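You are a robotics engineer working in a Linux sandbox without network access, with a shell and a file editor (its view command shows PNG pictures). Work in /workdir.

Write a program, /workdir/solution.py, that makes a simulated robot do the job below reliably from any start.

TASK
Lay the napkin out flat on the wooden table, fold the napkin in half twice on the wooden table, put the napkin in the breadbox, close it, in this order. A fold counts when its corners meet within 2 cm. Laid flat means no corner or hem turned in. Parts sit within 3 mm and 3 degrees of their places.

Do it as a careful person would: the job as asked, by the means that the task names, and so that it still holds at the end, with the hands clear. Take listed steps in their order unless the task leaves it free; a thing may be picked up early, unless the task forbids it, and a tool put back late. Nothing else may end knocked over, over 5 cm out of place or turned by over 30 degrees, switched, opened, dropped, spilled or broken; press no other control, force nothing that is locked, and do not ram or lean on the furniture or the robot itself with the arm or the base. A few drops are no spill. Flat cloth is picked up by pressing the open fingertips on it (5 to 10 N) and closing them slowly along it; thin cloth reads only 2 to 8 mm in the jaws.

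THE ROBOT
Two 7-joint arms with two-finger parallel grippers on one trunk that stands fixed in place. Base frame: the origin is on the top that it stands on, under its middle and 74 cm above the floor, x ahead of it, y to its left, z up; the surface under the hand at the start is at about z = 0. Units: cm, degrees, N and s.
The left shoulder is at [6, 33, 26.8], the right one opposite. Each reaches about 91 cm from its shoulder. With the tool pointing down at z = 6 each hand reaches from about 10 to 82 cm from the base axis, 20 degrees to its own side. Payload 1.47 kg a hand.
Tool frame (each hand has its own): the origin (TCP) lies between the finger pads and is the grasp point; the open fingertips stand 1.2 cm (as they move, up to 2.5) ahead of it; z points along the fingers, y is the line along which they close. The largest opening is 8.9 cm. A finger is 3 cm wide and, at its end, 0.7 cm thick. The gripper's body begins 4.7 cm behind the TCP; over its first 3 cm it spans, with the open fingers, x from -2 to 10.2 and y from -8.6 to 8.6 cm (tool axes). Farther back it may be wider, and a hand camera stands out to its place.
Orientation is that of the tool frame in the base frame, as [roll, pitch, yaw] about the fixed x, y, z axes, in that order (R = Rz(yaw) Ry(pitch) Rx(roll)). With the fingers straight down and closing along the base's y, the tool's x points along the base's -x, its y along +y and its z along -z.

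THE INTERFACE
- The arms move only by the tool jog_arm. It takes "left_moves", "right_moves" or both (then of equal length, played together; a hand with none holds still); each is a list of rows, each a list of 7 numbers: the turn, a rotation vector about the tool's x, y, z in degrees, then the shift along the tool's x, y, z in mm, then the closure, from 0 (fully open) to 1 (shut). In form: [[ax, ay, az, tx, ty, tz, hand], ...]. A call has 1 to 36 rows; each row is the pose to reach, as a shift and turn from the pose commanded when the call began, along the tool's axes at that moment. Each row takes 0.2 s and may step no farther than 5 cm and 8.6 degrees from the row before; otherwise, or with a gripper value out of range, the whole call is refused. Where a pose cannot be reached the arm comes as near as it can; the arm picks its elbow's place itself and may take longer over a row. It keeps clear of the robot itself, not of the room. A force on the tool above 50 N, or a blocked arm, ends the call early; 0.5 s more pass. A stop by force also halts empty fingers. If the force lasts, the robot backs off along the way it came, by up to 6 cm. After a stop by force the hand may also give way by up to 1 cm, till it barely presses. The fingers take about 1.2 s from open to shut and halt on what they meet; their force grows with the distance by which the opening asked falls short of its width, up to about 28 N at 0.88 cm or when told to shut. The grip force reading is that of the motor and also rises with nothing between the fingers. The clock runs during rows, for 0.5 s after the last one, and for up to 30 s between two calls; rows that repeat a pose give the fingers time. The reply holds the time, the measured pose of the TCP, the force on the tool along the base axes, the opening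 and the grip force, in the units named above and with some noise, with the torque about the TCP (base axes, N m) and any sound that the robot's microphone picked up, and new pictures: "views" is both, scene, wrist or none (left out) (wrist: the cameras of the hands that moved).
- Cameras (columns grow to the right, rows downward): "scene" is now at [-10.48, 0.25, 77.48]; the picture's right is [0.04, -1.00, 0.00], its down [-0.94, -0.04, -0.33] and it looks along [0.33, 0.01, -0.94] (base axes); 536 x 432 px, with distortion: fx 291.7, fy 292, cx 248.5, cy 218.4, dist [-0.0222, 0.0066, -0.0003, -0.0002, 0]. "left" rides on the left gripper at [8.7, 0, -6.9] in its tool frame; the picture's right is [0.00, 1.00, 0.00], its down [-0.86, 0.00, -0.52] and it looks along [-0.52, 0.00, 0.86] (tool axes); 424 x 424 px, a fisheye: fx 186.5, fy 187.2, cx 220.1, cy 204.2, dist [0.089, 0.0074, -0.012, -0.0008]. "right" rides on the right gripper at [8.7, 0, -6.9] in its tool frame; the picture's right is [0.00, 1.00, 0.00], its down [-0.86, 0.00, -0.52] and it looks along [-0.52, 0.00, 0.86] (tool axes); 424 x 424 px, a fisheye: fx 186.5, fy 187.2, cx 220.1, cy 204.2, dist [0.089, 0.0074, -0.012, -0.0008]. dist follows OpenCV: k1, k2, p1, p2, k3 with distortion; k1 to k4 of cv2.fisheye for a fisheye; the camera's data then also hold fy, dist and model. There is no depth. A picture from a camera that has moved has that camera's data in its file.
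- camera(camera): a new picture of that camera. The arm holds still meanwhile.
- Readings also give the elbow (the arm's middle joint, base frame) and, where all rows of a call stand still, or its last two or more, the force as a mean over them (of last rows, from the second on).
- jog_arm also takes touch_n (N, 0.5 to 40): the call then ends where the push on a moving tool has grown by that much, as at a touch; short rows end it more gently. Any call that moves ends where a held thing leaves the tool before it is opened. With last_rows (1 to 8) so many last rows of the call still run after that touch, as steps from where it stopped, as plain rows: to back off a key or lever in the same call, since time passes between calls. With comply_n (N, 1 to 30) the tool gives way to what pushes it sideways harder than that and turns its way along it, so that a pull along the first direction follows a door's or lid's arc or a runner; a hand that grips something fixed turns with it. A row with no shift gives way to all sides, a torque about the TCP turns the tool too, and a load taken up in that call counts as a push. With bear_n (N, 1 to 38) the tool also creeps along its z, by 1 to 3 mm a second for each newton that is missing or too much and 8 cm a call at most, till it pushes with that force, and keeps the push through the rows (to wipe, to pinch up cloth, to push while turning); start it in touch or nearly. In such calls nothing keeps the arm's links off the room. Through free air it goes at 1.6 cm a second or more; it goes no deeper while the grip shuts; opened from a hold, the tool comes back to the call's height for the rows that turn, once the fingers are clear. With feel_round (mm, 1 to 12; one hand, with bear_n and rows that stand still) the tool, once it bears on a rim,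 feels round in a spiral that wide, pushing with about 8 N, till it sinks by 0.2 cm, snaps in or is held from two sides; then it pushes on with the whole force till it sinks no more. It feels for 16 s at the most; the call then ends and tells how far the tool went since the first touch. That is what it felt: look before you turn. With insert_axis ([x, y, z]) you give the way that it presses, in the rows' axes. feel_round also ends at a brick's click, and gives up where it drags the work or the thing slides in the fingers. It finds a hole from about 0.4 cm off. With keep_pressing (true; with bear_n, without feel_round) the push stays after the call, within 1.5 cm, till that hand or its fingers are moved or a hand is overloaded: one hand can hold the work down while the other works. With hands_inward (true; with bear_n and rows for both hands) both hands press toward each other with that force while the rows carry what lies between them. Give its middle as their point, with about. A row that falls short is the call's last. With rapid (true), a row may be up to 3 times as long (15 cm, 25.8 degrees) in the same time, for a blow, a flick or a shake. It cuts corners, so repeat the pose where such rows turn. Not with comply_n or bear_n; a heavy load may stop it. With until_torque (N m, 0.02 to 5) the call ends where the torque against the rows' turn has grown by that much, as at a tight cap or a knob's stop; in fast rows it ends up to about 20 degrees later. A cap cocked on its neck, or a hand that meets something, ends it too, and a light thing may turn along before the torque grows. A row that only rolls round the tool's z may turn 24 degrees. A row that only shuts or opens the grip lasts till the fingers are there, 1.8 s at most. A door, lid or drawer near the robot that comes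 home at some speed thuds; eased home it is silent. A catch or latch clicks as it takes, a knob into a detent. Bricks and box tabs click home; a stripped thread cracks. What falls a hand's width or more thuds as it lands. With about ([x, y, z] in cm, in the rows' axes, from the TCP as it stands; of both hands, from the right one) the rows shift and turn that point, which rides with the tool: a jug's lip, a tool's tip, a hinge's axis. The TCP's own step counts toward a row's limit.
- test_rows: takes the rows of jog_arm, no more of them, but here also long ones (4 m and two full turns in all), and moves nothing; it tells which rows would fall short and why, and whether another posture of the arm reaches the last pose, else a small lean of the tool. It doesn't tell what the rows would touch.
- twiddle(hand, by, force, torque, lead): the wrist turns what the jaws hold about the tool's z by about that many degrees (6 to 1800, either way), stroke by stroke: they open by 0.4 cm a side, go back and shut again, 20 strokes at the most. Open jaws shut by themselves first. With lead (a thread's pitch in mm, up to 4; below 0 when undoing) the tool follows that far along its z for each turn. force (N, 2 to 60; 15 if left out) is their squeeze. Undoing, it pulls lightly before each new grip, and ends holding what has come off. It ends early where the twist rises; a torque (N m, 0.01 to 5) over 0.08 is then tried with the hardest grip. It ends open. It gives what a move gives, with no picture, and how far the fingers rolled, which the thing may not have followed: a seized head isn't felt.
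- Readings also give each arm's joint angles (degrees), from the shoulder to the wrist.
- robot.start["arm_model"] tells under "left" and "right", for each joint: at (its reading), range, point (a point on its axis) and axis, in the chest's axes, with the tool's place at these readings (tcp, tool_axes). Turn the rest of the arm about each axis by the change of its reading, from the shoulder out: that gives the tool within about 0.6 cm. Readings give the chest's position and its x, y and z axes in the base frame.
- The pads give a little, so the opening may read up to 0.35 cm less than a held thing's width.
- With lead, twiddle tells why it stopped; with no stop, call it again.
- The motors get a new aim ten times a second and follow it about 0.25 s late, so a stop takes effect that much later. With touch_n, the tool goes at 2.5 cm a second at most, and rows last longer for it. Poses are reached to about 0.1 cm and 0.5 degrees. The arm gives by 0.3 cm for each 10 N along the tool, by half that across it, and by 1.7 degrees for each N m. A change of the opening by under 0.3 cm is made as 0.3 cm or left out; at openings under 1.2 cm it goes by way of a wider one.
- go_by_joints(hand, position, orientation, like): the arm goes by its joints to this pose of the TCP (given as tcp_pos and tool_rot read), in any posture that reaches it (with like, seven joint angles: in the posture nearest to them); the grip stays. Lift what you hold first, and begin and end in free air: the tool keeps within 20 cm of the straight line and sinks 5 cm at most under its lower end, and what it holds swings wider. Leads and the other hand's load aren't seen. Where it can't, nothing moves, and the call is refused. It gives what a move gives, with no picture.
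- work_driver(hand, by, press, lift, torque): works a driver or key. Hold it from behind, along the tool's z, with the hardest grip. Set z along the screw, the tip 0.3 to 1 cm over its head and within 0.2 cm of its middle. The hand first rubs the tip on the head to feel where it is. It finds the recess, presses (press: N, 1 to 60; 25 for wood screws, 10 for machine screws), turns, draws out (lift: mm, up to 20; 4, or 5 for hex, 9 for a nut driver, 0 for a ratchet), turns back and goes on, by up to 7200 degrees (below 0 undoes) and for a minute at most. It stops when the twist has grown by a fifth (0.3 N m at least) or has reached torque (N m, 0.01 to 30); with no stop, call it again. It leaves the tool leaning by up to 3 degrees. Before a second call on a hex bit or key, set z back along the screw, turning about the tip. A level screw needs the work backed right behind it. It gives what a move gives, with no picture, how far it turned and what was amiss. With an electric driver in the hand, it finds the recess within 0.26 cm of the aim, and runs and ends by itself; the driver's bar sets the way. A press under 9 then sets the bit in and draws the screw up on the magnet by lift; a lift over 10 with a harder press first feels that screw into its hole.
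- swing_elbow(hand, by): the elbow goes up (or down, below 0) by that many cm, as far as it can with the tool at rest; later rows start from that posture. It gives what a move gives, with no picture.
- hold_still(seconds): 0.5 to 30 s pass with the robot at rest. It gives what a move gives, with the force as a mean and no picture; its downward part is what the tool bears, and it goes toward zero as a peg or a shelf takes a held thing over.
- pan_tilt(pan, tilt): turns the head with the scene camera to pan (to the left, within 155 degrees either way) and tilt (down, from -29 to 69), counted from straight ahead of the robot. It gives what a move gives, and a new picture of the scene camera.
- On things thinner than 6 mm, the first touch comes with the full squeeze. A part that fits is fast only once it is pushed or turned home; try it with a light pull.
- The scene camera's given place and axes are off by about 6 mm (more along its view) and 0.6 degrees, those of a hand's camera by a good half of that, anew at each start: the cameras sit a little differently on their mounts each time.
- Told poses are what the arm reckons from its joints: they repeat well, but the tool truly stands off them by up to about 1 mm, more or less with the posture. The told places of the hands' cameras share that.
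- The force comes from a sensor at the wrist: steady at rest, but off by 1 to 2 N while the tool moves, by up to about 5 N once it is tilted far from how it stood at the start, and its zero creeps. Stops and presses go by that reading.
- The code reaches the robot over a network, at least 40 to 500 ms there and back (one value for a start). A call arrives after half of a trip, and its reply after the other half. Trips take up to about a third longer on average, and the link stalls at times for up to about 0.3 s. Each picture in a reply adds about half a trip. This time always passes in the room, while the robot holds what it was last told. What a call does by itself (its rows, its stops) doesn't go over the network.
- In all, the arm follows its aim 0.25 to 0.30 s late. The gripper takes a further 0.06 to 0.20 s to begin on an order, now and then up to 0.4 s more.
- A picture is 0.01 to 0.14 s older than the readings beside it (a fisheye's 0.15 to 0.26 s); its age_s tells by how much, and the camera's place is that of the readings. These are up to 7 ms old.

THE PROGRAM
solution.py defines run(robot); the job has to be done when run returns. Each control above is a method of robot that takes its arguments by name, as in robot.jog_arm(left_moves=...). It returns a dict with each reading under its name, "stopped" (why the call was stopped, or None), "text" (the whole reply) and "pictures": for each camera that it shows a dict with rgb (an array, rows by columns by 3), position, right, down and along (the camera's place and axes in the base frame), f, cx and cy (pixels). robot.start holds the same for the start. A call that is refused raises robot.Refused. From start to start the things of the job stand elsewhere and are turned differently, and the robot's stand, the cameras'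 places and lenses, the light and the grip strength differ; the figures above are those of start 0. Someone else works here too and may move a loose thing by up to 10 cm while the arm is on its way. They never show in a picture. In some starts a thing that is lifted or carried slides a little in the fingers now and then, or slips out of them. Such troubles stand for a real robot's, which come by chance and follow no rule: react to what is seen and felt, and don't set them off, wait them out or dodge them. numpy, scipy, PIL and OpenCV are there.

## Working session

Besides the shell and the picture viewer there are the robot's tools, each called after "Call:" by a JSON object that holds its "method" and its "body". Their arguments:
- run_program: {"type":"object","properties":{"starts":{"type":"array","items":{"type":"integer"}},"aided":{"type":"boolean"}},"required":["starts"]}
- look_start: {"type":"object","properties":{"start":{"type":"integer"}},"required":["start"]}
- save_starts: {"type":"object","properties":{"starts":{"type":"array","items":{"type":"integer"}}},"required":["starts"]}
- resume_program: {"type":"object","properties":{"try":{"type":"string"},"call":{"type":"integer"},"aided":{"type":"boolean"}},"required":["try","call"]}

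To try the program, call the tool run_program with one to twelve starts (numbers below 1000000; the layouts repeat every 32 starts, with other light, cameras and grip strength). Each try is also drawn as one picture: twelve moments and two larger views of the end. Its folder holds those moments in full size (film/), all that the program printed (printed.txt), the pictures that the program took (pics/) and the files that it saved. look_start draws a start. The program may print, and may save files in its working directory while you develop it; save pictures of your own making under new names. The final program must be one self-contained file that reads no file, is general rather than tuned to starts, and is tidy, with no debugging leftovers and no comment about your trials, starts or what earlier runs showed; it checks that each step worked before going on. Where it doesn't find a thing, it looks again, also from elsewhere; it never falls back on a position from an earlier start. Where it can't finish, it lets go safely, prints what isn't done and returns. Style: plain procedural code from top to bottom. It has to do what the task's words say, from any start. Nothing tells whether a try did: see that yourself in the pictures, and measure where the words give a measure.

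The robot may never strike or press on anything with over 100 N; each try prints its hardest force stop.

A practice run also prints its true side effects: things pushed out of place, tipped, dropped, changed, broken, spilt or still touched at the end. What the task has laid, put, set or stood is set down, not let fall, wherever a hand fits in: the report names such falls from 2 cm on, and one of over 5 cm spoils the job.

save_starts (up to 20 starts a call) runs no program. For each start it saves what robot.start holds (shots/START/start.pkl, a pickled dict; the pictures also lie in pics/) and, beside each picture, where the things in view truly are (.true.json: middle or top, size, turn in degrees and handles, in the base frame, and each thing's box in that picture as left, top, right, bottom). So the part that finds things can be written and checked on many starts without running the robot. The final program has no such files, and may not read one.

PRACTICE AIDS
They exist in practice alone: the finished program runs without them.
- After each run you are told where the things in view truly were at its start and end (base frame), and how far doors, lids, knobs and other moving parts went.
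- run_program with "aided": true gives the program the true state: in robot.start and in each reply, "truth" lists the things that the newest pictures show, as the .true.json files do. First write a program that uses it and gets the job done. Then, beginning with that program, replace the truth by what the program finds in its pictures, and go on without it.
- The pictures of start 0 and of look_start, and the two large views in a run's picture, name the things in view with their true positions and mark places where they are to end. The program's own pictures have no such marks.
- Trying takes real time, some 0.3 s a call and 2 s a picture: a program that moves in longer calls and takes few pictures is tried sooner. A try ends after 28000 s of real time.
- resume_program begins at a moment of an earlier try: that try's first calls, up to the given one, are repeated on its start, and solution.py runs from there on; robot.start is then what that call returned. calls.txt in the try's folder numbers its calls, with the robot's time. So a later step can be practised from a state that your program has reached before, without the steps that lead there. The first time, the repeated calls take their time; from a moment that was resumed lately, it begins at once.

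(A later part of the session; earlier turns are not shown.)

```bash
cd /workdir/dev; sed -n 1,420p main.py
```

```text
CLOTH, NEAR, TURNED = 33.6, 23.0, 0.95
TAIL, RIDGE, SKEW = 1.2, 3.7, 50
BITE = TAIL + RIDGE


SIDES = (("left", 1), ("right", -1))


class Trouble(Exception):
    pass


def at(q, z):
    return np.r_[q[:2], z, q[3:]]


def off(q, xy, dz=0.0):
    return q + np.r_[xy, dz, 0, 0, 0]


def width(h):
    return S["last"][h + "_grip_width"]


def picture(h, tag):
    pic = corrected(note(S["robot"].camera(camera=h))["pictures"][h], S["mount"][h])
    keep(pic, tag)
    return pic


def go(h, pose, grip=None):
    """Through free air to the pose; by the joints if the elbow has wandered or the turn is long."""
    if h == "left" and pose[1] < S["right"][1] + 24 and S["right"][1] > -44:
        rise()
        go("right", P([29, -50], 22, -45), 0)
    joints = S["last"][h + "_joint angles"]
    if abs(joints[2]) > 40 or abs(joints[4]) > 50 or abs(twist(h, pose, pose[3]) - twist(h, S[h], S[h][3])) > 150:
        swing(h, pose)
    grips = None if grip is None else {h: grip}
    if move({h: [pose, pose]}, 4.5, 8.3, curved=True, grips=grips)["stopped"]:
        raise Trouble(f"the {h} hand was stopped on its way")
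    if np.linalg.norm(S[h][:3] - pose[:3]) > 1.5:
        swing(h, pose)
        if np.linalg.norm(S[h][:3] - pose[:3]) > 1.5:
            raise Trouble(f"the {h} hand can't get to {pose[:3].round()}")
        move({h: pose}, grips=grips)


def rise(z=14):
    """Lifts the low hands; the right one first comes out from under the left arm."""
    if S["right"][1] > 26:
        move({"right": at(off(S["right"], [3, 22 - S["right"][1]]), max(S["right"][2], 8))})
    low = {h: at(S[h], z) for h in HANDS if S[h][2] < z - 3}
    if low:
        move(low)


def park_right():
    if S["right"][1] > -44 and np.abs(S["right"] - P([32, -24], 20, -45)).max() > 1.5:
        go("right", P([32, -24], 20, -45), 0)


def zone():
    """The free stretch of table between the box and the lid."""
    half = lambda q: SIDE / 2 * np.abs(unit(q[2])).sum()
    return S["box"][1] + half(S["box"]), S["lid"][1] - half(S["lid"])


def update_things(view):
    for name, top in (("box", RIM), ("lid", PLATE)):
        if np.linalg.norm(view["eye"][:2] - S[name][:2]) < 48:
            score, place = find_square(view, top, S[name])
            if score > 0.27:
                if np.linalg.norm(place[:2] - S[name][:2]) > 2:
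                    log("   MOVED", name, S[name].round(1), place.round(1), round(score, 2))
                S[name] = place


def look(tag, xy=None, z=27, cam=0):
    rise()
    park_right()
    go("left", P([37, zone()[0] + 20] if xy is None else xy, z, cam), 0)
    view = top_view(picture("left", tag), 0.4)
    show(tag); nap()
    return view


def survey_table():
    S["mount"] = {}
    move({"left": shifted("left", dz=0.2), "right": P([36, -16], 28, 150)}, grips={"left": 0, "right": 0})
    swing("right", P([34, -26], 24, -20))
    swing("left", P([40, 2], 30, 0))
    for h in HANDS:
        pic = snap(h, "mount")
        error, quality = mount_error(pic)
        log("mount", h, error.round(2), round(quality, 2))
        S["mount"][h] = error if quality > 0.25 else np.zeros(3)
    for y in (2, 50, 25, 65, -15):
        go("left", P([40, y], 30, 0))
        view = top_view(picture("left", "zone"), 0)
        for near in ([40, y - 16], [40, y + 6]):
            place = find_square(view, 3, find_square(view, 3, near)[1])[1]
            name = "lid" if find_knob(view, place, 7)[0] > 0.3 else "box"
            score, place = find_square(view, PLATE if name == "lid" else RIM, place)
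            log("  square", name, round(score, 2), place.round(1))
            if score > 0.35 and name not in S:
                S[name] = place
        if "edge" not in S and "box" in S and far_edge(view, S["box"][1] + 17, S["box"][1] + 42):
            S["edge"] = far_edge(view, S["box"][1] + 17, S["box"][1] + 42) - 0.8
        if cloth_mask(view).any():
            S["seen"] = outline(cloth_mask(view)).mean(0)
        if all(k in S for k in ("box", "lid", "edge")):
            log("  table", S["box"], S["lid"], S["edge"]); lid_truth()
            return True
    return False


def over(xy):
    """Where the left hand best looks down on a place from."""
    out = np.asarray(xy) - BASE["left"]
    if xy[1] > 42 and xy[0] < 28:
        return BASE["left"] + unit(min(angle(out), 85) - 5) * max(31, np.linalg.norm(out)), 22, min(angle(out), 85) + 65
    return np.array([np.clip(xy[0], 36, 45), max(xy[1], -20)]), 27, 0


def find_napkin(tag):
    """The rim of the napkin, from a view that shows as much of it as can be had."""
    best = None
    for place in (S.pop("seen", None), None, np.array([12.0, 58.0]), np.array([34.0, -10.0]), np.array([40.0, 55.0])):
        for _ in range(2):
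            view = look(tag, *(() if place is None else over(place)))
            update_things(view)
            mask = cloth_mask(view)
            if mask.sum() * RES**2 < 25:
                break
            rim = survey(view, mask)
            if best is None or rim["seen"].mean() > best["seen"].mean():
                best = rim
            if rim["seen"].mean() > 0.93:
                return rim
            place = (rim["rim"].min(0) + rim["rim"].max(0)) / 2
        if best is not None:
            return best
    raise Trouble("the napkin is not in sight")


def surface(xy):
    """Height of what lies under a fingertip here, or None where a finger can't press."""
    for name, inner, top in (("box", SIDE / 2 - 3, 0.6), ("lid", SIDE / 2 + 1, PLATE)):
        d = np.abs(np.array([unit(S[name][2]), unit(S[name][2] + 90)]) @ (xy - S[name][:2])).max()
        if d < inner:
            return None if name == "lid" and d < 5 else top
        if name == "box" and d < SIDE / 2 + 2:
            return None
    return None if xy[0] > S["edge"] + 0.3 else 0.0


def can_pinch(h, tip, out):
    xy = tip - BITE * unit(out)
    heights = [surface(xy), surface(tip - unit(out) * TAIL)]
    clear = np.linalg.norm(xy) > 14 and (np.linalg.norm(xy - BASE["right"]) > 20 if h == "left" else xy[1] < 27)
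    return None not in heights and heights[0] == heights[1] and 19.5 < np.linalg.norm(xy - BASE[h]) < 73 and clear


def hold(h, xy, z, cam):
    """Like air, within the wrist's range; a hand leans away from its own base when close to it, the right one also from the left arm."""
    roll = twist(h, S[h], S[h][3]) + wrap(twist(h, xy, cam) - twist(h, S[h], S[h][3]))
    out = xy - BASE[h]
    pose = air(h, xy, z, angle(out) + np.clip(roll, -162, 162))
    pose[4:] += unit(angle(out)) * 2.4 * max(0, NEAR - np.hypot(np.linalg.norm(out), z - 3))
    if h == "right" and xy[0] < 36:
        pose[5] = min(pose[5], -np.clip(xy[1] - 26, 0, 10))
    return pose


def reach_down(spots, opening, rolls=None):
    """Brings each hand just over its spot, given with its camera's bearing; it leans only so that both fingertips stay level."""
    poses, close = {}, len(spots) == 2 and np.linalg.norm(spots["left"][0] - spots["right"][0]) < 16
    for h, (xy, cam) in spots.items():
        out = xy - BASE[h]
        lean = air(h, xy, 3, cam)[4:] + out / np.linalg.norm(out) * 2.4 * max(0, NEAR - np.linalg.norm(out))
        share = lean @ unit(cam) / (np.linalg.norm(lean) + 1e-9)
        poses[h] = P(xy, (surface(xy) or 0) + 3.2, cam, unit(cam) * (np.linalg.norm(lean) * share / max(share**2, 0.4) + 8 * (close and h == "left")) + (rolls[h] if rolls else 0))
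    if len(spots) == 2 or "left" in spots:
        rise(11)
    for h in HANDS:
        if h in poses:
            go(h, at(poses[h], 11), closure(opening))
    move({h: at(q, 7.5) for h, q in poses.items()})
    move(poses, 1.0, touch_n=10)
    if any(np.linalg.norm(S[h][:3] - q[:3]) > 1.2 for h, q in poses.items()):
        show("short", *poses)
        raise Trouble("a hand could not get down to the napkin")


def press(hands, force, half):
    """Presses the fingertips down, half apart from the middle, and rolls each hand until both of its fingers bear."""
    rest, roll = S["last"], dict.fromkeys(hands, 0.0)
    for rows in (6, 3, 3, 3, 3):
        r = play({h: [S[h] + np.r_[0, 0, 0, 0, roll[h] * unit(S[h][3] + 90)]] * rows for h in hands}, bear_n=force)
        shares = {}
        for h in hands:
            f, m = (np.subtract(r[h + key], rest[h + key]) for key in ("_force", "_moment"))
            shares[h] = (100 * np.array([-m[1], m[0]]) - 2.3 * f[:2]) @ unit(S[h][3] + 90) / max(f[2], 3) / half
            roll[h] = -2.8 / half * np.clip(shares[h], -1, 1)
        log("     press", *(f"{h} {shares[h]:.2f} z {S[h][2]:.2f}" for h in hands))
        if max(map(abs, shares.values())) < 0.45:
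            break


def pinch(tips, ridge=RIDGE, tail=TAIL, force=8, step=0.0):
    """tips: for each hand, a tip of the cloth, the bearing in which it points, and the bearing of the hand's camera. The outer finger presses on the tip and draws it to the inner one."""
    reach_down({h: (xy - unit(out) * (tail + ridge / 2), cam) for h, (xy, out, cam) in tips.items()}, ridge, {h: unit(tips[h][1]) * np.degrees(step / ridge) for h in tips})
    press(tips, force, ridge / 2 + 0.35)
    widths = list(np.linspace(ridge, 0, 9)[1:]) + [0]
    play({h: [off(S[h], -unit(tips[h][1]) * (ridge - w) * 0.45) for w in widths] for h in tips}, grips={h: [closure(w) for w in widths] for h in tips}, bear_n=force)
    show("pinch", *tips)
    S["out"].update({h: tips[h][1] - S[h][3] for h in tips})
    if any(width(h) < 0.1 for h in tips):
        nap()
        raise Trouble("a pinch came up empty")


def outward(h):
    """The bearing of the tip that this hand holds."""
    return S[h][3] + S["out"][h]


def carry(goals, step=4.0, **kw):
    r = move(goals, step, **kw)
    if (r["stopped"] and "touch_n" not in kw) or any(width(h) < 0.05 for h in goals):
        show("lost", *goals)
        raise Trouble("the napkin was lost or a hand was stopped")


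def let_go(hands, opening=3.0):
    play({h: [S[h]] for h in hands}, grips={h: closure(opening) for h in hands})


def unpinch(hands, opening=RIDGE + 1.2, force=4):
    """The pinch in reverse: presses the fingertips down and draws the ridge flat."""
    play({h: [S[h]] * 5 for h in hands}, bear_n=force)
    widths = [0] + list(np.linspace(0, opening, 9)[1:]) + [opening]
    play({h: [off(S[h], unit(outward(h)) * w * 0.47) for w in widths] for h in hands}, grips={h: [closure(w) for w in widths] for h in hands}, bear_n=force)
    show("unpinched", *hands)
    move({h: shifted(h, dz=9) for h in hands}, step=2.5)


def recover():
    """Sets down whatever is still held and opens the hands."""
    try:
        set_down()
    except Trouble:
        pass
    let_go(HANDS)


def set_down():
    held = [h for h in HANDS if S["grip"][h] > 0.97 and width(h) > 0.1]
    if any(S[h][2] > 7 for h in held):
        h = held[0]
        let_go([other for other in HANDS if other != h])
        if h == "left":
            move({"right": shifted("right", dy=-8, dz=max(0, 14 - S["right"][2]))})
            park_right()
            draw_in()
        else:
            move({"left": shifted("left", dy=8, dz=max(0, 14 - S["left"][2]))})
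            go("left", P([42, zone()[0] + 52], 24, 0))
            y, cam = zone()[0] + 14, S[h][3]
            move({h: [air(h, [S["edge"] + dx, y], z, cam) for dx, z in ((-14, 42), (3, 38), (3, 26), (-8, 15), (-36, 4.5))]})
    elif held and max(S[h][2] for h in held) < 3.6:
        unpinch(held)


def cam_for(h, tip, out):
    """The camera's bearing for a pinch: the one that keeps it ahead of the hands in the carry, if the wrist allows."""
    cam = out - 90 * dict(SIDES)[h]
    return cam if abs(twist(h, tip, cam)) < 150 else cam + 180


def lift(z):
    """The left hand's way up with what it holds, clear of its own shoulder."""
    q = S["left"]
    out = q[:2] - BASE["left"]
    return [at(q, min(q[2] + 10, z)), air("left", BASE["left"] + unit(angle(out)) * np.clip(np.linalg.norm(out), 34, 45), z, q[3])]


def draw_in():
    """Hangs what the left hand holds over the table's far edge and draws it in, so that its lowest corner comes to lie free."""
    h, y0 = "left", zone()[0]
    start, end = np.array([S["edge"] + 4, y0 + 36]), np.array([S["edge"] - 37, y0 + 5.5])
    carry({h: lift(47) + [air(h, start, 45, 10)]}, 4.5, curved=True)
    carry({h: [air(h, start + (end - start) * t, z, 10 - 50 * t) for t, z in ((0, 28), (0.25, 17), (0.6, 9), (1, 4.5))]}, 4)
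    S["used"] = S["used"][:1] + [end]


def drape(tip, out):
    pinch({"left": (tip, out, cam_for("left", tip, out))}, 4.6)
    S["used"] = [tip]
    draw_in()
    let_go(["left"])


def abreast(mid, z, line, gap, cams):
    """Both hands on a line of this bearing from the right one to the left one."""
    return {h: hold(h, mid + side * unit(line) * gap / 2, z, cams[h]) + np.r_[0, 0, 0, 0, unit(cams[h]) * 9 * (gap < 16 and h == "left")] for h, side in (("left", 1), ("right", -1))}


def together(*stages):
    return {h: [s[h] for s in stages] for h in HANDS}


def line_of(right, left):
    return 90 + wrap(angle(left[:2] - right[:2]) - 90)


def span():
    """The middle between the hands, the bearing from the right one to the left one, and their distance."""
    return (S["left"][:2] + S["right"][:2]) / 2, line_of(S["right"], S["left"]), np.linalg.norm(S["left"][:2] - S["right"][:2])


def middle():
    """Where the napkin is laid out: along the far edge, with all its corners in reach."""
    return np.array([S["edge"] - 17.8, max(zone()[0] + 20, min(33, 33 - 1.6 * (S["edge"] - 54.3)))])


def spread(side, skew, widest=0.0):
    """Hangs the napkin between the hands, draws it taut up to the widest gap, and lays it out: toward the far edge (side 1) or from over it (side -1). skew: the bearing of the held tips from the held edge's outer side."""
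    mid, line, gap = span()
    turns = {h: wrap(90 - 90 * side + side * s * skew - outward(h)) for h, s in SIDES}
    cams = {h: S[h][3] for h in HANDS}
    stage = lambda xy, z, t, slack=0.4: abreast(np.array(xy), z, line + (90 - line) * t, gap - slack, {h: cams[h] + turns[h] * t for h in HANDS})
    centre = middle()
    centre[1] = max(centre[1], zone()[0] + 5 + max(gap, widest) / 2)
    first = mid + 10 * side * unit(line + 90)
    first[0] = np.clip(first[0], 28, 46)
    high = np.array([S["edge"] - (24 if side > 0 else 12), centre[1]])
    carry(together(stage(mid, 7, 0), stage(first, 23, 0.5), stage(high, 35, 1)), 3)
    if widest > gap + 1:
        r = move(stage(high, 35, 1, gap - widest), 0.25, touch_n=2.5)
        log("   stretch", round(gap, 1), "to", round(span()[2], 1), "of", round(widest, 1), bool(r["stopped"])); show("taut", *HANDS)
        gap = span()[2] - 0.6 * bool(r["stopped"])
    end = centre + [side * (CLOTH / 2 - BITE * unit(skew)[0]), max(0, 13 - gap / 2)]
    end[0] = max(end[0], 22)
    hang = np.array([max(21.5, end[0] - 32) if side > 0 else S["edge"] + 3, end[1]])
    carry(together(stage(hang, 36, 1), stage(hang, 36, 1)), 3)
    path = ((0, 34.5), (0.08, 32.5), (0.22, 29.5), (0.53, 20), (0.84, 9)) if side > 0 else ((0, 25), (0.22, 17), (0.7, 8))
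    brush = [stage(end - [side * back, 0], z, 1, slack) for back, z, slack in ((0.8, 6, 0), (0.8, 5.6, 0), (2.1, 4.6, 1.6), (3.2, 3.5, 3), (3.2, 3.2, 3), (0, 3.1, 0), (0, 3.1, 0))]
    carry(together(*[stage(hang + (end - hang) * t, z, 1) for t, z in path], *brush), 3)
    show("down", *HANDS)
    unpinch(HANDS)


def corner_near(rim, guess, out, span=7.0):
    """Where the two edges that leave a corner meet, or None if they aren't seen."""
    normals, levels = [], []
    for side in (1, -1):
        t, n = unit(out + 180 + 45 * side), unit(out - 45 * side)
        s, d = (rim - guess) @ t, (rim - guess) @ n
        near = (s > 2.5) & (s < span) & (np.abs(d) < np.minimum(s - 0.5, 3.5))
        if near.sum() < 10:
            return None
        normals.append(n)
        levels.append(guess @ n + np.median(d[near]))
    return np.linalg.solve(normals, levels)


def rectangle(rim):
    """The corners of a roughly oblong rim by their bearings, its yaw, its four sides, and how far each corner's tip falls short."""
    if len(rim) < 100:
        raise Trouble("the napkin is not in sight")
    box = cv2.boxPoints(cv2.minAreaRect(rim.astype(np.float32))).astype(float)
    yaw = wrap(angle(box[1] - box[0]), 90)
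    corners, short = {}, {}
    for out in (45, 135, -135, -45):
        c = box[np.argmax(box @ unit(out + yaw))]
        for _ in range(2):
            better = corner_near(rim, c, out + yaw, 9)
            c = c if better is None else better
        corners[out], short[out] = c, c @ unit(out + yaw) - (rim @ unit(out + yaw)).max()
    c = np.array(list(corners.values()))
    sides = np.linalg.norm(c - np.roll(c, -1, 0), axis=1)
    area = cv2.contourArea(rim.astype(np.float32))
    dent = max(cv2.pointPolygonTest(c.astype(np.float32), tuple(map(float, p)), True) for p in rim[::3])
    log("   rect", {k: v.round(1).tolist() for k, v in corners.items()}, "yaw", round(yaw), "sides", sides.round(1), "short", np.round(list(short.values()), 1), "area", round(area), "dent", round(dent, 1))
    return {"corners": corners, "yaw": yaw, "sides": sides, "short": short, "area": area, "dent": dent}


def nearly_open(r):
    return 31 < r["sides"].min() and r["sides"].max() < 37 and r["area"] > 1020


def lies_open(r):
    return r["sides"].min() > CLOTH - 0.9 and r["area"] > 0.975 * CLOTH**2 and r["dent"] < 1.3


def lies_well(r):
    """Whether the hands can get at it for the first fold."""
    c = r["corners"]
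    return abs(r["yaw"]) < 15 and all(can_pinch(h, c[out * s], out * s + r["yaw"]) for h, s in SIDES for out in (45, 135))


def corner_close(corner, out):
    """A corner as seen from straight above and near, and how far its tip falls short of it."""
    go("left", P(corner - 8 * unit(out), 12, out), 0)
    rim = outline(cloth_mask(top_view(picture("left", f"c{out:.0f}"), 0.1)))
    for _ in range(2):
        better = corner_near(rim, corner, out, 8)
        if better is None:
            return corner, 9.0
        corner = better
    return corner, ((corner - rim[np.linalg.norm(rim - corner, axis=1) < 7]) @ unit(out)).min(initial=9.0)


def stroke(corner, out):
    """Pins a corner with one finger and strokes its curled tip flat with the other."""
    h, spot = "left", corner - 4.2 * unit(out)
```

```bash
cd /workdir/dev; sed -n 420,851p main.py
```

```text
    h, spot = "left", corner - 4.2 * unit(out)
    reach_down({h: (spot, cam_for(h, spot, out))}, 1.2, {h: -1.5 * unit(out)})
    widths = [1.2] * 5 + [2, 3, 4, 5, 6, 6]
    play({h: [off(S[h], unit(out) * (w - 1.2) / 2) for w in widths]}, grips={h: [closure(w) for w in widths]}, bear_n=3)
    show("stroked", h)
    move({h: shifted(h, dz=7)}, 3.5)


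def inspect(r):
    """The rectangle again, with each corner looked at closely, and stroked if it is curled."""
    corners, short = {}, {}
    for c in (135, 45, -45, -135):
        corners[c], short[c] = corner_close(r["corners"][c], c + r["yaw"])
        if 0.78 < short[c] < 1.7:
            log("   curled", c, round(short[c], 2)); nap()
            stroke(corners[c], c + r["yaw"])
            corners[c], short[c] = corner_close(corners[c], c + r["yaw"])
    log("   close", {k: v.round(1).tolist() for k, v in corners.items()}, "short", np.round(list(short.values()), 2), "diag", np.round([np.linalg.norm(corners[c] - corners[c - 180]) - short[c] - short[c - 180] for c in (45, 135)], 2)); nap()
    return {**r, "corners": corners, "short": short}


def square_up(r):
    """Pulls the shorter diagonal till both are alike, or the folds' corners would pass each other by; tells whether it had to."""
    c = {out: xy - r["short"][out] * unit(out + r["yaw"]) for out, xy in r["corners"].items()}
    (least, a), (most, _) = sorted((np.linalg.norm(c[a] - c[a - 180]), a) for a in (45, 135))
    if most - least < 0.65:
        return False
    outs = {"left": angle(c[a] - c[a - 180]), "right": angle(c[a - 180] - c[a])}
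    spots = {h: c[end] - 4.0 * unit(outs[h]) for h, end in (("left", a), ("right", a - 180))}
    reach_down({h: (spots[h], cam_for(h, spots[h], outs[h])) for h in HANDS}, 0.4)
    play({h: [S[h]] * 5 for h in HANDS}, bear_n=4)
    pull = np.linspace(0, (most - least) / 4 + 0.25, 7)[[1, 2, 3, 4, 5, 6, 6, 6]]
    play({h: [off(S[h], unit(outs[h]) * t) for t in pull] for h in HANDS}, bear_n=4)
    show("pulled", *HANDS)
    move({h: shifted(h, dz=6) for h in HANDS}, 2.5)
    return True


def open_hem(r, turned):
    """The hem by which to draw an open napkin in. The table's edge combs the two trailing corners out, so the right hem is taken when that brings a turned-in corner round toward them."""
    faces = (-90, 180) if -135 in turned or (135 in turned and -45 not in turned) else (180, -90)
    for face in faces:
        pair = {}
        for h, s in SIDES:
            c = wrap(face - 45 * s)
            pair[h] = (r["corners"][c] - unit(c + r["yaw"]) * np.clip(r["short"][c] - 0.6, 0, 6), face + r["yaw"] - s * SKEW)
        if all(can_pinch(h, *pair[h]) for h in HANDS) and line_of(pair["right"][0], pair["left"][0]) < 197:
            return pair


def assign(a, b):
    """The ways in which the two hands can take these two tips, each with the side to which the edge from a to b then faces."""
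    for (right, left), side in (((a, b), 1), ((b, a), -1)):
        line = line_of(right[0], left[0])
        if -20 < line < 197 and can_pinch("right", *right) and can_pinch("left", *left):
            yield {"right": right, "left": left}, side, abs(line - 90)


def best_hem(sv):
    """The best hem on the rim that the two hands can take: its score, their tips with the bearings for the pinches, the side to which it faces, and its length."""
    o, n = sv["rim"], len(sv["rim"])
    ends = tips(sv, 35)
    best = (0, None, 0, 0)
    for a in ends:
        for b in ends:
            i, j = a["i"], b["i"]
            run = np.arange(i, i + (j - i) % n) % n
            length, chord = 0.2 * len(run), np.linalg.norm(o[j] - o[i])
            if not 23 < chord < 35.5 or length > min(chord / 0.86, 38):
                continue
            share = sv["hem"][run[10:-10]].mean()
            score, grips = share - 0.04 * abs(chord - 33), []
            for t, way in ((a, 1), (b, -1)):
                along = angle(o[(t["i"] + 40 * way) % n] - o[(t["i"] + 8 * way) % n])
                diagonal = along + 180 + way * 45
                tip = corner_near(o, t["at"] + 0.5 * unit(diagonal), diagonal)
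                short = 2.0 if tip is None else (tip - t["at"]) @ unit(diagonal)
                square = abs(short - 0.5) < 0.6 and t["bend"] < 105
                score += min(t["runs"][way > 0], 8) / 60 - 0.1 * np.clip(short - 0.8, 0, 1.5)
                grips.append((tip, along + 180 + way * (90 - SKEW)) if square else (t["at"] - 0.3 * unit(t["out"]), t["out"]))
            log("   hem?", o[i].round(1), o[j].round(1), round(chord, 1), round(share, 2), round(score, 2))
            for pair, side, turn in assign(*grips):
                merit = score - 0.0007 * turn - 0.06 * side - 0.08 * (side == S.get("side"))
                if share > 0.6 and merit > best[0]:
                    best = (merit, pair, side, chord)
    return best


def long_way(sv):
    """The two ends of a napkin that lies drawn out along its diagonal, one of them a little way along a hem, so that the two flaps between them are unlike."""
    o, n = sv["rim"], len(sv["rim"])
    far = np.linalg.norm(o[::3, None] - o[::3], axis=2)
    if far.max() < 36:
        return None
    ends = [3 * i for i in np.unravel_index(far.argmax(), far.shape)]
    options = []
    for i, j in (ends, ends[::-1]):
        for way in (1, -1):
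            run = min((hem_from(sv, j, way) - j) * way % n, 45)
            k = (j + way * run) % n
            axis = angle(o[k] - o[i])
            out = axis if run < 25 else axis + wrap(sv["heading"][(k - 8 * way) % n] - 90 - axis) * 0.7
            for pair, _, _ in assign((o[i] + 0.3 * unit(axis), axis + 180), (o[k] - 0.3 * unit(out), out)):
                options.append((run + 15 * (np.linalg.norm(o[j] - S["used"][-1]) > 15), pair))
    return max(options, key=lambda t: t[0])[1] if options else None


def best_tip(sv):
    """The place to hang the napkin from, a free corner if there is one, and its bearing."""
    o = sv["rim"]
    centre = o.mean(0)
    options = [(t["at"], t["out"], min(t["bend"], 90) / 10 + np.minimum(t["runs"], 7).sum()) for t in tips(sv, 40)]
    options += [(o[i], sv["heading"][i] - 90, -10) for i in range(0, len(o), 10)]
    options += [(p + unit(out) * BITE, out, -30) for p in (centre + o[::20]) / 2 for out in (0, 90)]
    merit = lambda t: t[2] + 0.5 * np.linalg.norm(t[0] - centre) + (1.5 if centre[0] < 24 else 0) * (t[0][0] - centre[0]) - 2 * max(0, 22 - np.linalg.norm(t[0] - BITE * unit(t[1]) - BASE["left"])) - 12 * sum(np.linalg.norm(t[0] - q) < 8 for q in S["used"])
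    options = [t for t in options if can_pinch("left", t[0], t[1])]
    if not options:
        raise Trouble("no part of the napkin can be reached")
    return max(options, key=merit)[:2]


def take(pair):
    pinch({h: (*grip, cam_for(h, *grip)) for h, grip in pair.items()})


def lay_flat(last=None):
    """Works the napkin open until it lies flat and square, and gives its rectangle."""
    before, pulls = 0, 0
    while S["rounds"] > 0 and time.time() - S["t0"] < S["real"]:
        S["rounds"] -= 1
        try:
            if zone()[1] < middle()[1] + 20 and (last or zone()[1] - zone()[0] < 46):
                push_lid_aside()
            sv = find_napkin("u%02d" % (ROUNDS - S["rounds"]))
            r = rectangle(sv["rim"])
            turned = [c for c, short in r["short"].items() if short > 1.6]
            if lies_open(r) and lies_well(r) and not turned:
                r = inspect(r)
                turned = [c for c, short in r["short"].items() if short > TURNED]
                if not turned:
                    if pulls == 2 or not square_up(r):
                        return r
                    pulls += 1
                    continue
            merit, hem, side, chord = best_hem(sv)
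            ends = long_way(sv) if last == "drape" else None
            pair = open_hem(r, turned) if nearly_open(r) else None
            if pair:
                log("-> open", turned, pair)
                last, before, pulls, S["side"] = "spread", 0, 0, -1
                take(pair)
                spread(-1, SKEW)
            elif hem and r["area"] > 340 and (last or r["area"] > 450) and merit > (0.58 if ends else 0.45) and (last != "spread" or r["area"] > min(before + 40, 950)):
                log("-> spread", round(merit, 2), side, hem)
                last, before, S["side"] = "spread", r["area"], side
                take(hem)
                spread(side, SKEW, (chord < 32) * (CLOTH - 2 * BITE * unit(SKEW)[1]))
            elif ends:
                log("-> long way", ends)
                last, S["side"] = "long", 0
                take(ends)
                spread(-1, 90, min(span()[2] + 5, 38))
            else:
                tip, out = best_tip(sv)
                log("-> drape", tip.round(1), round(out))
                last = "drape"
                drape(tip, out)
        except Trouble as e:
            log("   TROUBLE:", e)
            before = 0
            recover()
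    raise Trouble("the napkin would not lie flat")


def folded(tag, xy, z):
    return rectangle(outline(cloth_mask(look(tag, xy, z))))


def over_middle(r, face, cams, opening, shift=0.0):
    """Presses the open fingers astride the middles of two opposite sides, the left hand on the one that faces this way."""
    ends = {h: (r["corners"][wrap(f + 45)] + r["corners"][wrap(f - 45)]) / 2 for h, f in (("left", face), ("right", face + 180))}
    line = angle(ends["left"] - ends["right"])
    spots = {h: ends[h] - 1.7 * s * unit(line) + shift * unit(line + 90) for h, s in SIDES}
    log("   spots", spots, round(line, 1))
    reach_down({h: (spots[h], line + cams[h]) for h in HANDS}, opening)
    press(HANDS, 8, opening / 2 + 0.35)


def gather(start, end, rows):
    """Closes both hands' pressed fingers along the cloth."""
    widths = list(np.linspace(start, end, rows)[1:]) + [end]
    play({h: [S[h]] * rows for h in HANDS}, grips={h: [closure(w) for w in widths] for h in HANDS}, bear_n=8)
    show("ridge", *HANDS)
    if any(width(h) < 0.1 for h in HANDS):
        raise Trouble("a pinch came up empty")


def held_line(pull=0.1):
    """Gives a function for the two hands' poses as they carry a line between them: its middle, height and bearing, and the hands' lean."""
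    (_, line, gap), cams = span(), {h: S[h][3] for h in HANDS}
    return lambda xy, z, to, lean=(0, 0), pull=pull: {h: q + np.r_[0, 0, 0, 0, lean] for h, q in abreast(np.asarray(xy, float), z, to, gap + pull, {h: cams[h] + to - line for h in HANDS}).items()}


def leave(way, reach):
    """Lets go of a crease and draws the hands off it this way, laying it over."""
    let_go(HANDS, 1.8)
    move({h: [off(S[h], reach * t * unit(way), z) for t, z in ((0.45, 0.5), (1, 1.4), (1.05, 7))] for h in HANDS}, 1.5)


def state(tag):
    if S.get("peek"):
        picture("left", tag)
        if "truth" in S:
            k = np.array(S["truth"]["napkin"]["own_corners"])
            log("  ==", tag, "call", S["n"], "w", width("left"), width("right"), "k0", k[0], "rel0", (k[1:] - k[0]).round(1).tolist(), "top", S["truth"]["napkin"]["top_z"], "max", pairs()[5].round(1))


def fold_once(r):
    """Lifts the napkin by its middle line and draws it in over the table's far edge, which combs the halves together."""
    over_middle(r, 90, {"left": 0, "right": 0}, 5.2)
    gather(5.2, 0, 11); state("Ap")
    (mid, line, _), stage = span(), held_line(0.3)
    x, y = S["edge"], zone()[0] + 19.5
    carry(together(stage(mid, 19, line), stage([x + 3, y], 20, 90), stage([x + 3, y], 20, 90)), 2.5); state("Ah")
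    carry(together(*[stage([x + s, y], z, 90) for s, z in ((3, 9), (-1, 6.5), (-8, 4.4), (-17, 3.4))]), 2); state("Ad")
    leave(180, 4)
    return folded("Aend", [x - 14, y], 24)


def fold_again(r):
    """Gathers the strip's middle into a ridge so tall that the layers bend together, lifts it and trails it down toward the box."""
    over_middle(r, 0, {"left": 0, "right": 180}, 5.6)
    gather(5.6, 3.0, 6)
    play({h: [shifted(h, dz=0.3), shifted(h, dz=0.9)] for h in HANDS}, grips=dict.fromkeys(HANDS, closure(3.4)))
    let_go(HANDS, 8.6)
    press(HANDS, 8, 4.6); state("Bg")
    gather(8.6, 0, 18); state("Bp")
    (mid, line, _), stage = span(), held_line(0.3)
    x, y = S["box"][0], max(zone()[0] + 9, min(mid[1] - 12, 10))
    carry(together(stage(mid, 15.5, line), stage([x, y + 16], 16.5, 0), stage([x, y + 16], 16.5, 0)), 2.5); state("Bh")
    carry(together(*[stage([x, y + s], z, 0) for s, z in ((16, 14.8), (14, 13.4), (10.5, 11.8), (7, 8.8), (3.2, 5.2), (0, 3.3))]), 2); state("Bd")
    leave(-90, 5.5)
    r = folded("Bend", [x - 4, y + 2], 18)
    if S.get("peek"):
        corner_close(r["corners"][45], 45); corner_close(r["corners"][135], 135)
    return r


def stow(r):
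    """Takes the folded napkin by the very edge of its last fold and draws it into the box over the left rim."""
    ends = {"left": r["corners"][-45], "right": r["corners"][-135]}
    line, opening = angle(ends["left"] - ends["right"]), 2.4
    inward = unit(line + 90)
    reach_down({h: (ends[h] - 1.7 * s * unit(line) - 0.2 * inward, line + 90 - 90 * s) for h, s in SIDES}, opening, dict.fromkeys(HANDS, -7 * inward))
    play({h: [S[h]] * 6 for h in HANDS}, bear_n=6)
    widths = [2.0, 1.6, 1.2, 0.8, 0.4, 0, 0, 0]
    play({h: [off(S[h], inward * (opening - w) * 0.45) for w in widths] for h in HANDS}, grips={h: [closure(w) for w in widths] for h in HANDS}, bear_n=6); state("Cp")
    if min(map(width, HANDS)) < 0.1:
        let_go(HANDS, opening)
        raise Trouble("the folded napkin's edge was missed")
    (mid, line, _), stage = span(), held_line(0.2)
    box, yaw = S["box"][:2], S["box"][2]
    left = unit(yaw + 90)
    carry(together(stage(mid - 0.3 * left, 5.5, line), stage(box + 14.5 * left, 8.5, yaw), stage(box + 10 * left, 8.7, yaw)), 2); state("Cr")
    carry(together(*[stage(box + s * left, z, yaw, lean * left) for s, z, lean in ((4, 7, 4), (-3, 4.6, 10), (-8, 3.5, 12), (-8, 3.5, 12))]), 2); state("Cd")
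    let_go(HANDS, 1.8)
    move({h: shifted(h, dy=1.5, dz=12) for h in HANDS}, 2.5)
    go("left", P(box - [4, 0], 19, 0), 0)
    pic = picture("left", "Cend"); nap(); lid_truth()
    return rectangle(outline(cloth_mask(top_view(pic, 1.0))))


def in_box_axes(xy):
    """How far from the box's middle, by the larger of the two ways along its walls."""
    return np.abs((xy - S["box"][:2]) @ unit(S["box"][2] + np.array([0, 90]))).max(-1)


def measure(name):
    """The top of the box or lid as fit_square gives it, seen from straight above."""
    for tries in range(5):
        z = RIM if name == "box" else np.interp(in_box_axes(S["lid"][:2]), [0.5, 1, 11, 13, 23, 24], PLATE + np.array([RIM - 0.6, RIM, RIM, 3, 2.5, 0]))
        spot, high = S[name][:2] - [4, 0], 10 * (tries == 2)
        go("left", P(spot, z + 14 + high, 0), 0)
        pic = picture("left", name)
        seen, knob = find_knob(top_view(pic, z + KNOB), S["lid"], 16 + high) if name == "lid" else (0, None)
        score, place = find_square(top_view(pic, 0), z, *((knob, 3) if seen > 0.3 else (S[name], 12 + high)))
        fit = fit_square(pic, place[:2], place[2], z) if score > 0.25 else None
        log("   measure", name, round(seen, 2), round(score, 2), place.round(1), None if fit is None else fit.round(2)); lid_truth()
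        if score > 0.25:
            S[name] = place if fit is None else fit[:3]
        if fit is not None and not high and np.linalg.norm(fit[:2] - [4, 0] - spot) < 2.5:
            return fit
    raise Trouble(f"the {name} can't be made out")


def take_lid():
    """Grips the lid's knob, and gives the height of the hand at which the lid would stand on the table."""
    for _ in range(4):
        fit = measure("lid")
        pose = P(fit[:2] - KNOB * np.radians(fit[4:]) / 2, fit[3] + KNOB - 0.2, fit[2])
        move({"left": at(pose, pose[2] + 4.5)}, grips={"left": closure(6.5)})
        if not move({"left": pose}, 1.0, touch_n=5)["stopped"]:
            play({"left": [S["left"]] * 2}, grips={"left": 1})
            show("knob", "left")
            if 2.6 < width("left") < 3.7:
                return S["left"][2] - (fit[3] - PLATE) * (fit[3] > PLATE + 0.6)
        leave_lid()
    raise Trouble("the lid's knob was missed")


def leave_lid():
    S["lid"][:2] = S["left"][:2]
    let_go(["left"], 6.5)
    move({"left": shifted("left", dz=6)})


def push_lid_aside():
    """Slides the lid to the left, to make room for the napkin."""
    rise()
    park_right()
    take_lid()
    move({"left": shifted("left", dy=middle()[1] + 22 - zone()[1])}, 2.5)
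    leave_lid()


def beside_box(z):
    return P(S["box"][:2] + (SIDE + 2.5) * unit(S["box"][2] + 90), z, S["box"][2])


def set_lid_beside(low):
    """Takes the held lid off the box and stands it on the table next to it."""
    carry({"left": [at(S["left"], low + RIM + 0.8), beside_box(low + RIM + 0.8), beside_box(low + 1.5)]}, 3)
    move({"left": beside_box(low - 0.5)}, 0.4, touch_n=3)


def seat_lid(low):
    """Carries the held lid over the box, lines it up by sight, and works it down into the rim; tells whether it sank in."""
    h, box = "left", S["box"]
    above = P(box[:2], low + RIM + 0.8, box[2])
    carry({h: [at(S[h], low + 0.8), beside_box(low + 0.8), beside_box(above[2]), above, above]}, 3)
    for _ in range(4):
        fit = fit_square(picture(h, "held"), S[h][:2], S[h][3], S[h][2] - low + PLATE)
        log("   held", None if fit is None else fit.round(2), S[h].round(2)); lid_truth()
        if fit is None:
            break
        miss = box - fit[:3]
        if np.linalg.norm(miss[:2]) < 0.06 and abs(miss[2]) < 0.4:
            break
        goal = S[h] + [miss[0], miss[1], 0, miss[2], 0, 0]
        carry({h: [goal, goal]})
    carry({h: at(S[h], low + RIM - 1.2)}, 0.3, touch_n=3)
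    show("touch", h)
    play({h: [S[h] + [*0.2 * unit(a), 0, 0.6 * unit(2 * a)[1], 0, 0] for a in range(0, 720, 45)] + [S[h]]}, bear_n=4)
    show("wiggled", h); log("   sunk", round(S[h][2] - low - RIM, 2))
    return S[h][2] < low + RIM - 0.3


def close_box():
    """Puts the lid on the box; tells whether it is seen to sit in place."""
    for _ in range(7):
        try:
            if in_box_axes(S["lid"][:2]) < SIDE:
                set_lid_beside(take_lid())
                leave_lid()
            box = measure("box")
            low = take_lid()
            sunk = seat_lid(low)
            if not sunk:
                set_lid_beside(low)
            leave_lid()
            if sunk:
                miss = measure("lid") - box
                log("   seat", miss.round(2))
                if np.linalg.norm(miss[:2]) < 0.3 and abs(miss[2]) < 2.5 and miss[3] < 0.92 and np.linalg.norm(miss[4:]) < 1.3:
                    return True
        except Trouble as e:
            log("   TROUBLE:", e)
            if S["grip"]["left"] > 0.97:
                if width("left") > 2:
                    move({"left": at(S["left"], 3.5)}, 0.5, touch_n=3)
                leave_lid()
    return False


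ROUNDS = 16


def pairs():
    k = np.array(S["truth"]["napkin"]["own_corners"])
    return np.sort(np.linalg.norm(k[:, None] - k, axis=2)[np.triu_indices(4, 1)])


def run(robot):
    begin(robot)
    S.update(rounds=ROUNDS, real=1700, t0=time.time(), used=[], peek=True, out={})
    if not survey_table():
        print("not found")
        return
    job()


def is_strip(r):
    s = r["sides"]
    return abs(r["yaw"]) < 15 and all(16 < s[i] < 18.3 and 32.5 < s[i + 1] < 35.6 for i in (0, 2)) and r["dent"] < 1.6


def is_packet(r):
    return abs(r["yaw"]) < 15 and 15.5 < r["sides"].min() and r["sides"].max() < 20 and r["dent"] < 2.2


def is_stowed(r):
    return 15 < r["sides"].min() and r["sides"].max() < 21 and in_box_axes(np.array(list(r["corners"].values()))).max() < SIDE / 2 - 0.2


def job():
    steps = ((lambda r: lay_flat(), lambda r: True), (fold_once, is_strip), (fold_again, is_packet), (stow, is_stowed))
    done, r = 0, None
    while done < len(steps) and (done or S["rounds"] > 0 and time.time() - S["t0"] < S["real"]):
        step, check = steps[done]
        try:
            r = step(r)
            done = done + 1 if check(r) else 0
        except Trouble as e:
            log("   TROUBLE:", e)
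            recover()
            r = rectangle(find_napkin("again")["rim"])
            S["rounds"] -= 1
            done = 3 if done == 3 and S["rounds"] > -3 and is_packet(r) and in_box_axes(r["corners"][-45]) > SIDE / 2 + 1.5 else 0
        log("DONE", done)
    if done == len(steps):
        log("CLOSED", close_box())
    rise(18)
```

```bash
cd /workdir/dev; cat vbox.py; cat tools.py; cat mkres.py; cat res.py; cat r14.py; cat edit.py; cat build.sh; nproc
```

```text
SIDE, RIM, PLATE, KNOB = 24.0, 5.0, 1.2, 3.0


def brown_mask(view):
    cloth = cv2.dilate(cloth_mask(view), disc(0.4)) > 0
    brown = view["ok"] & ~cloth & (view["red"] > 0.035) & (view["red"] - 0.2 * view["light"] > 0.13) & (view["light"] < -0.1)
    return brown.astype(np.float32), view["ok"] & ~cloth


def find_square(view, top, near, within=12):
    """Best place of a brown square block of this height, as (score, [x, y, yaw]); the view is one of the table's plane."""
    tone = 4 * np.clip(view["red"], 0, 0.3) - 0.5 * np.clip(view["light"], -1.6, 0.3)
    tone[view["yellow"] + view["red"] < -0.2] = 0
    tone[~brown_mask(view)[1]] = np.nan
    eye = view["eye"]
    along = np.linspace(-11, 11, 12)

    def score(centres, yaw):
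        total = 0
        for k in range(4):
            n, t = unit(yaw + 90 * k), unit(yaw + 90 * k + 90)
            p = centres[:, None] + n * SIDE / 2 + along[:, None] * t
            z = np.where((eye[:2] - centres) @ n > SIDE / 2, 0, top)[:, None, None]
            p = eye[:2] + (p - eye[:2]) * eye[2] / (eye[2] - z)
            total = total + np.nan_to_num(np.clip(sample(tone, p - 0.7 * n) - sample(tone, p + 0.7 * n), -0.3, 0.6), nan=0.1).mean(1) / 4
        return total

    best = (0.0, np.r_[near[:2], 0.0])
    for reach, step, turns in ((within, 1.0, np.arange(-45, 45, 5.0)), (1, 0.2, np.arange(-4, 4.1, 1))):
        grid = best[1][:2] + np.stack(np.meshgrid(*[np.arange(-reach, reach + 0.01, step)] * 2), -1).reshape(-1, 2)
        for yaw in best[1][2] + turns:
            s = score(grid, yaw)
            if s.max() > best[0]:
                best = (float(s.max()), np.r_[grid[s.argmax()], wrap(yaw, 90)])
    return best


def find_knob(view, near=None, reach=14):
    """The grey spot with brown wood all round it, as (score, place)."""
    def ring(img, inner, outer):
        kernel = disc(outer).astype(np.float32)
        if inner:
            m = int(round((outer - inner) / RES))
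            kernel[m:-m, m:-m] -= disc(inner)
        return cv2.filter2D(img.astype(np.float32), -1, kernel / kernel.sum())
    brown, seen = brown_mask(view)
    grey = np.where(view["ok"], np.clip(-(view["red"] + 0.5 * view["yellow"]) * 5 + 0.2, 0, 1), 0)
    around = ring(brown, 2.6, 6.0) / (ring(view["ok"], 2.6, 6.0) + 0.05)
    score = ring(grey, 0, 1.6) * np.clip((around - 0.45) / 0.3, 0, 1)
    if near is not None:
        score = score * (np.hypot(GX - near[0], GY - near[1]) < reach)
    i = np.unravel_index(score.argmax(), score.shape)
    w = grey * (np.hypot(GX - GX[i], GY - GY[i]) < 2.4) + 1e-12
    return float(score[i]), np.array([(GX * w).sum(), (GY * w).sum()]) / w.sum()


def far_edge(view, y0, y1):
    """Where the table ends between these two y, or None."""
    cols = (GY[0] > y0) & (GY[0] < y1)
    bare = view["ok"] & (cloth_mask(view) == 0)
    step = 0
    for level in (view["light"], 2 * view["yellow"]):
        level = np.where(bare, level, np.nan)[:, cols]
        step = step + np.nan_to_num(np.minimum(np.abs(np.roll(level, -4, 0) - np.roll(level, 4, 0)), 0.6)).mean(1) * (GX[:, 0] > 40)
    w = np.maximum(step - 0.6 * step.max(), 0) * (np.abs(GX[:, 0] - GX[step.argmax(), 0]) < 2)
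    return float(w @ GX[:, 0] / w.sum()) if step.max() > 0.15 else None


def fit_square(pic, centre, yaw, z):
    """Fits a square's top to its edges in the picture: x, y, yaw, height and the slopes along x and y, or None."""
    logs = np.log(cv2.GaussianBlur(pic["rgb"].astype(np.float32), (0, 0), 0.7) + 2)
    tone = 3 * (logs[..., 0] - logs[..., 1]) - logs[..., 1]
    tone[cv2.dilate(own_hand(pic), np.ones((3, 3), np.uint8)) > 0] = np.nan
    eye = np.array(pic["position"])
    fit = np.array([*centre, yaw, z, 0.0, 0.0])
    for reach in (2.4, 1.2, 0.8, 0.8):
        d = np.linspace(-reach, reach, 49)
        rows, gaps, sides = [], [], []
        for k in range(4):
            n, t = unit(fit[2] + 90 * k), unit(fit[2] + 90 * k + 90)
            for s in np.linspace(-10.5, 10.5, 22):
                p = n * (SIDE / 2 + d[:, None, None]) + t * (s + np.linspace(-0.4, 0.4, 5)[:, None])
                u, v, ok = project(pic, np.dstack([p + fit[:2], fit[3] + p @ np.radians(fit[4:])]))
                line = np.where(ok, cv2.remap(tone, u.astype(np.float32), v.astype(np.float32), cv2.INTER_LINEAR), np.nan).mean(1)
                lo, hi = np.flatnonzero(np.r_[True, np.isnan(line[:24])])[-1], 24 + np.flatnonzero(np.r_[np.isnan(line[24:]), True])[0]
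                if lo > 19 or hi < 30:
                    continue
                rise = line[lo:hi] - line[hi - 3:hi].mean()
                inside = np.flatnonzero(rise > 0.45)
                if len(inside) < 3 or inside[-1] > len(rise) - 5:
                    continue
                j = inside[-1] + np.argmax(rise[inside[-1]:] < 0.3)
                edge = np.interp(0.3, rise[[j, j - 1]], d[lo:hi][[j, j - 1]])
                p = n * SIDE / 2 + t * s
                lever = n @ (p + fit[:2] - eye[:2]) / (eye[2] - fit[3])
                weight = 1 / (1 + max(lever, 0.5) ** 2)
                rows.append(weight * np.array([*n, -np.radians(s), lever, *(lever * np.radians(p))]))
                gaps.append(weight * edge)
                sides.append(k)
        if np.sum(np.bincount(sides, minlength=4) >= 5) < 3:
            return None
        rows, gaps, w = np.array(rows), np.array(gaps), np.ones(len(gaps))
        prior = np.diag([0, 0, 0, 0.05, 0.015, 0.015]) * (reach / 0.8) ** 2
        for _ in range(6):
            step = np.linalg.lstsq(np.vstack([rows * w[:, None], prior]), np.r_[gaps * w, prior @ (np.r_[fit[:3], z, 0, 0] - fit)], rcond=None)[0]
            miss = np.abs(gaps - rows @ step)
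            w = 1 / np.sqrt(1 + (miss / (2 * np.median(miss) + 0.005)) ** 2)
        fit = fit + step
    return fit if np.median(miss) < 0.05 else None


def mount_error(pic):
    """How far a hand camera truly sits from its told place (right, down, along), from the outlines of its own open fingertips."""
    edges = [((x, 4.44, 1.2), (0, -0.7, 0.7)) for x in np.linspace(-1.1, 1.0, 8)]
    edges += [((1.5, y, 1.2), (0.7, 0, 0.7)) for y in np.linspace(4.65, 4.95, 8)]
    edges += [((1.5, 5.14, z), (0.4, 0.9, 0)) for z in np.linspace(0.2, 0.9, 8)]
    at, out = (np.vstack([a, a * [1, -1, 1]]) for a in np.array(edges).transpose(1, 0, 2))
    tool = np.array([[0, 1, 0], [-0.856, 0, -0.517], [-0.517, 0, 0.856]])
    lens = {**pic, "position": np.zeros(3), "right": np.eye(3)[0], "down": np.eye(3)[1], "along": np.eye(3)[2]}
    grey = np.minimum(pic["rgb"].max(2), np.percentile(pic["rgb"].max(2)[230:270, 180:260], 30)).astype(np.float32)
    best = np.zeros(3)
    for reach, gap, blur in ((1.4, 0.2, 1.5), (0.3, 0.1, 1.0), (0.08, 0.1, 1.0)):
        img = cv2.GaussianBlur(grey, (0, 0), blur)
        grid = best + np.stack(np.meshgrid(*[np.linspace(-reach, reach, 15)] * 3), -1).reshape(-1, 3)
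        score = 0
        for side in (1, -1):
            u, v, _ = project(lens, (at + side * gap * out - [8.7, 0, -6.9]) @ tool.T - grid[:, None])
            score = score + side * cv2.remap(img, u.astype(np.float32), v.astype(np.float32), cv2.INTER_LINEAR).mean(1)
        best = grid[score.argmax()]
    return best - MOUNT_BIAS, score.max() / grey.max()


MOUNT_BIAS = np.array([0.02, -0.19, 0.42])


def corrected(pic, error):
    return {**pic, "position": np.array(pic["position"]) + error @ np.array([pic["right"], pic["down"], pic["along"]])}
import json,pickle,glob,os
exec(open('/workdir/dev/base.py').read()); exec(open('/workdir/dev/vis.py').read()); exec(open('/workdir/dev/vbox.py').read()); exec(open('/workdir/dev/main.py').read())
def load(f):
    f=f.replace('.png','').replace('.json','')
    p=json.load(open(f+'.json'))
    for k in('position','right','down','along','dist'): p[k]=np.array(p[k],float)
    p['rgb']=cv2.imread(f+'.png')[...,::-1].copy(); return p
def save(f,im): cv2.imwrite(f,np.ascontiguousarray(im[...,::-1]) if im.ndim==3 else im)
def grid(ims,cols):
    H=max(a.shape[0] for a in ims);W=max(a.shape[1] for a in ims)
    ims=[np.pad(a,((0,H-a.shape[0]+2),(0,W-a.shape[1]+2),(0,0))) for a in ims]
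    while len(ims)%cols: ims.append(np.zeros_like(ims[0]))
    return np.vstack([np.hstack(ims[i:i+cols]) for i in range(0,len(ims),cols)])
def draw(view,mask,pts=(),pad=6,scale=2,centre=None,half=None,label=''):
    im=np.clip(view['rgb'],0,255).astype(np.uint8); im[~view['ok']]//=3
    o=outline(mask)
    if centre is None:
        if len(o)==0: return np.zeros((50,50,3),np.uint8)
        centre=(o.max(0)+o.min(0))/2; half=half or (o.max(0)-o.min(0)).max()/2+pad
    a=to_px(np.array(centre)+half).astype(int).clip(0); b=to_px(np.array(centre)-half).astype(int)
    im=cv2.resize(im[a[1]:b[1],a[0]:b[0]],None,fx=scale,fy=scale,interpolation=cv2.INTER_CUBIC)
    f=lambda p:tuple(((to_px(p)-a+0.5)*scale-0.5).round().astype(int).tolist())
    for p in o[::2]: cv2.circle(im,f(p),0,(0,255,0),-1)
    for p,txt,col in pts:
        cv2.circle(im,f(p),4,col,1); cv2.putText(im,txt,tuple(np.add(f(p),(5,-3)).tolist()),0,0.45,col,1)
    cv2.putText(im,label,(3,14),0,0.5,(0,255,255),1)
    return im
import pickle,sys,numpy as np
d=pickle.load(open(sys.argv[1],'rb'))['S']
f=lambda a:np.round(a,3).tolist()
open('res.py','w').write(f'''

def restore(robot):
    begin(robot)
    S.update(rounds=ROUNDS, real=1500, t0=time.time(), used=[], peek=True, out={{}}, skew=50, mount={{"left": np.array({f(d["mount"]["left"])}), "right": np.array({f(d["mount"]["right"])})}}, box=np.array({f(d["box"])}), lid=np.array({f(d["lid"])}), edge={d["edge"]:.2f})
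''')


def restore(robot):
    begin(robot)
    S.update(rounds=ROUNDS, real=1500, t0=time.time(), used=[], peek=True, out={}, skew=50, mount={"left": np.array([-0.209, 0.39, -0.02]), "right": np.array([-0.009, 0.359, -0.04])}, box=np.array([38.2, -13.6, 0.0]), lid=np.array([39.272, 66.91, -0.034]), edge=54.36)


def run(robot):
    restore(robot)
    job()
import re
class Src:
    def __init__(s,f): s.f=f; s.t=open(f).read()
    def put(s,name,new):
        m=re.search(r'^def %s\(.*?(?=^def |^[A-Z]+[A-Z, ]* = |\Z)'%name,s.t,re.S|re.M); assert m,name
        s.t=s.t[:m.start()]+new.strip('\n')+('\n\n\n' if new.strip() else '')+s.t[m.end():]
    def sub(s,a,b):
        assert a in s.t,a
        s.t=s.t.replace(a,b)
    def save(s): open(s.f,'w').write(s.t.rstrip('\n')+'\n')
cd /workdir/dev; cat base.py vis.py vbox.py main.py "$@" > ../solution.py; python -c "import ast;ast.parse(open('/workdir/solution.py').read())"
2
```

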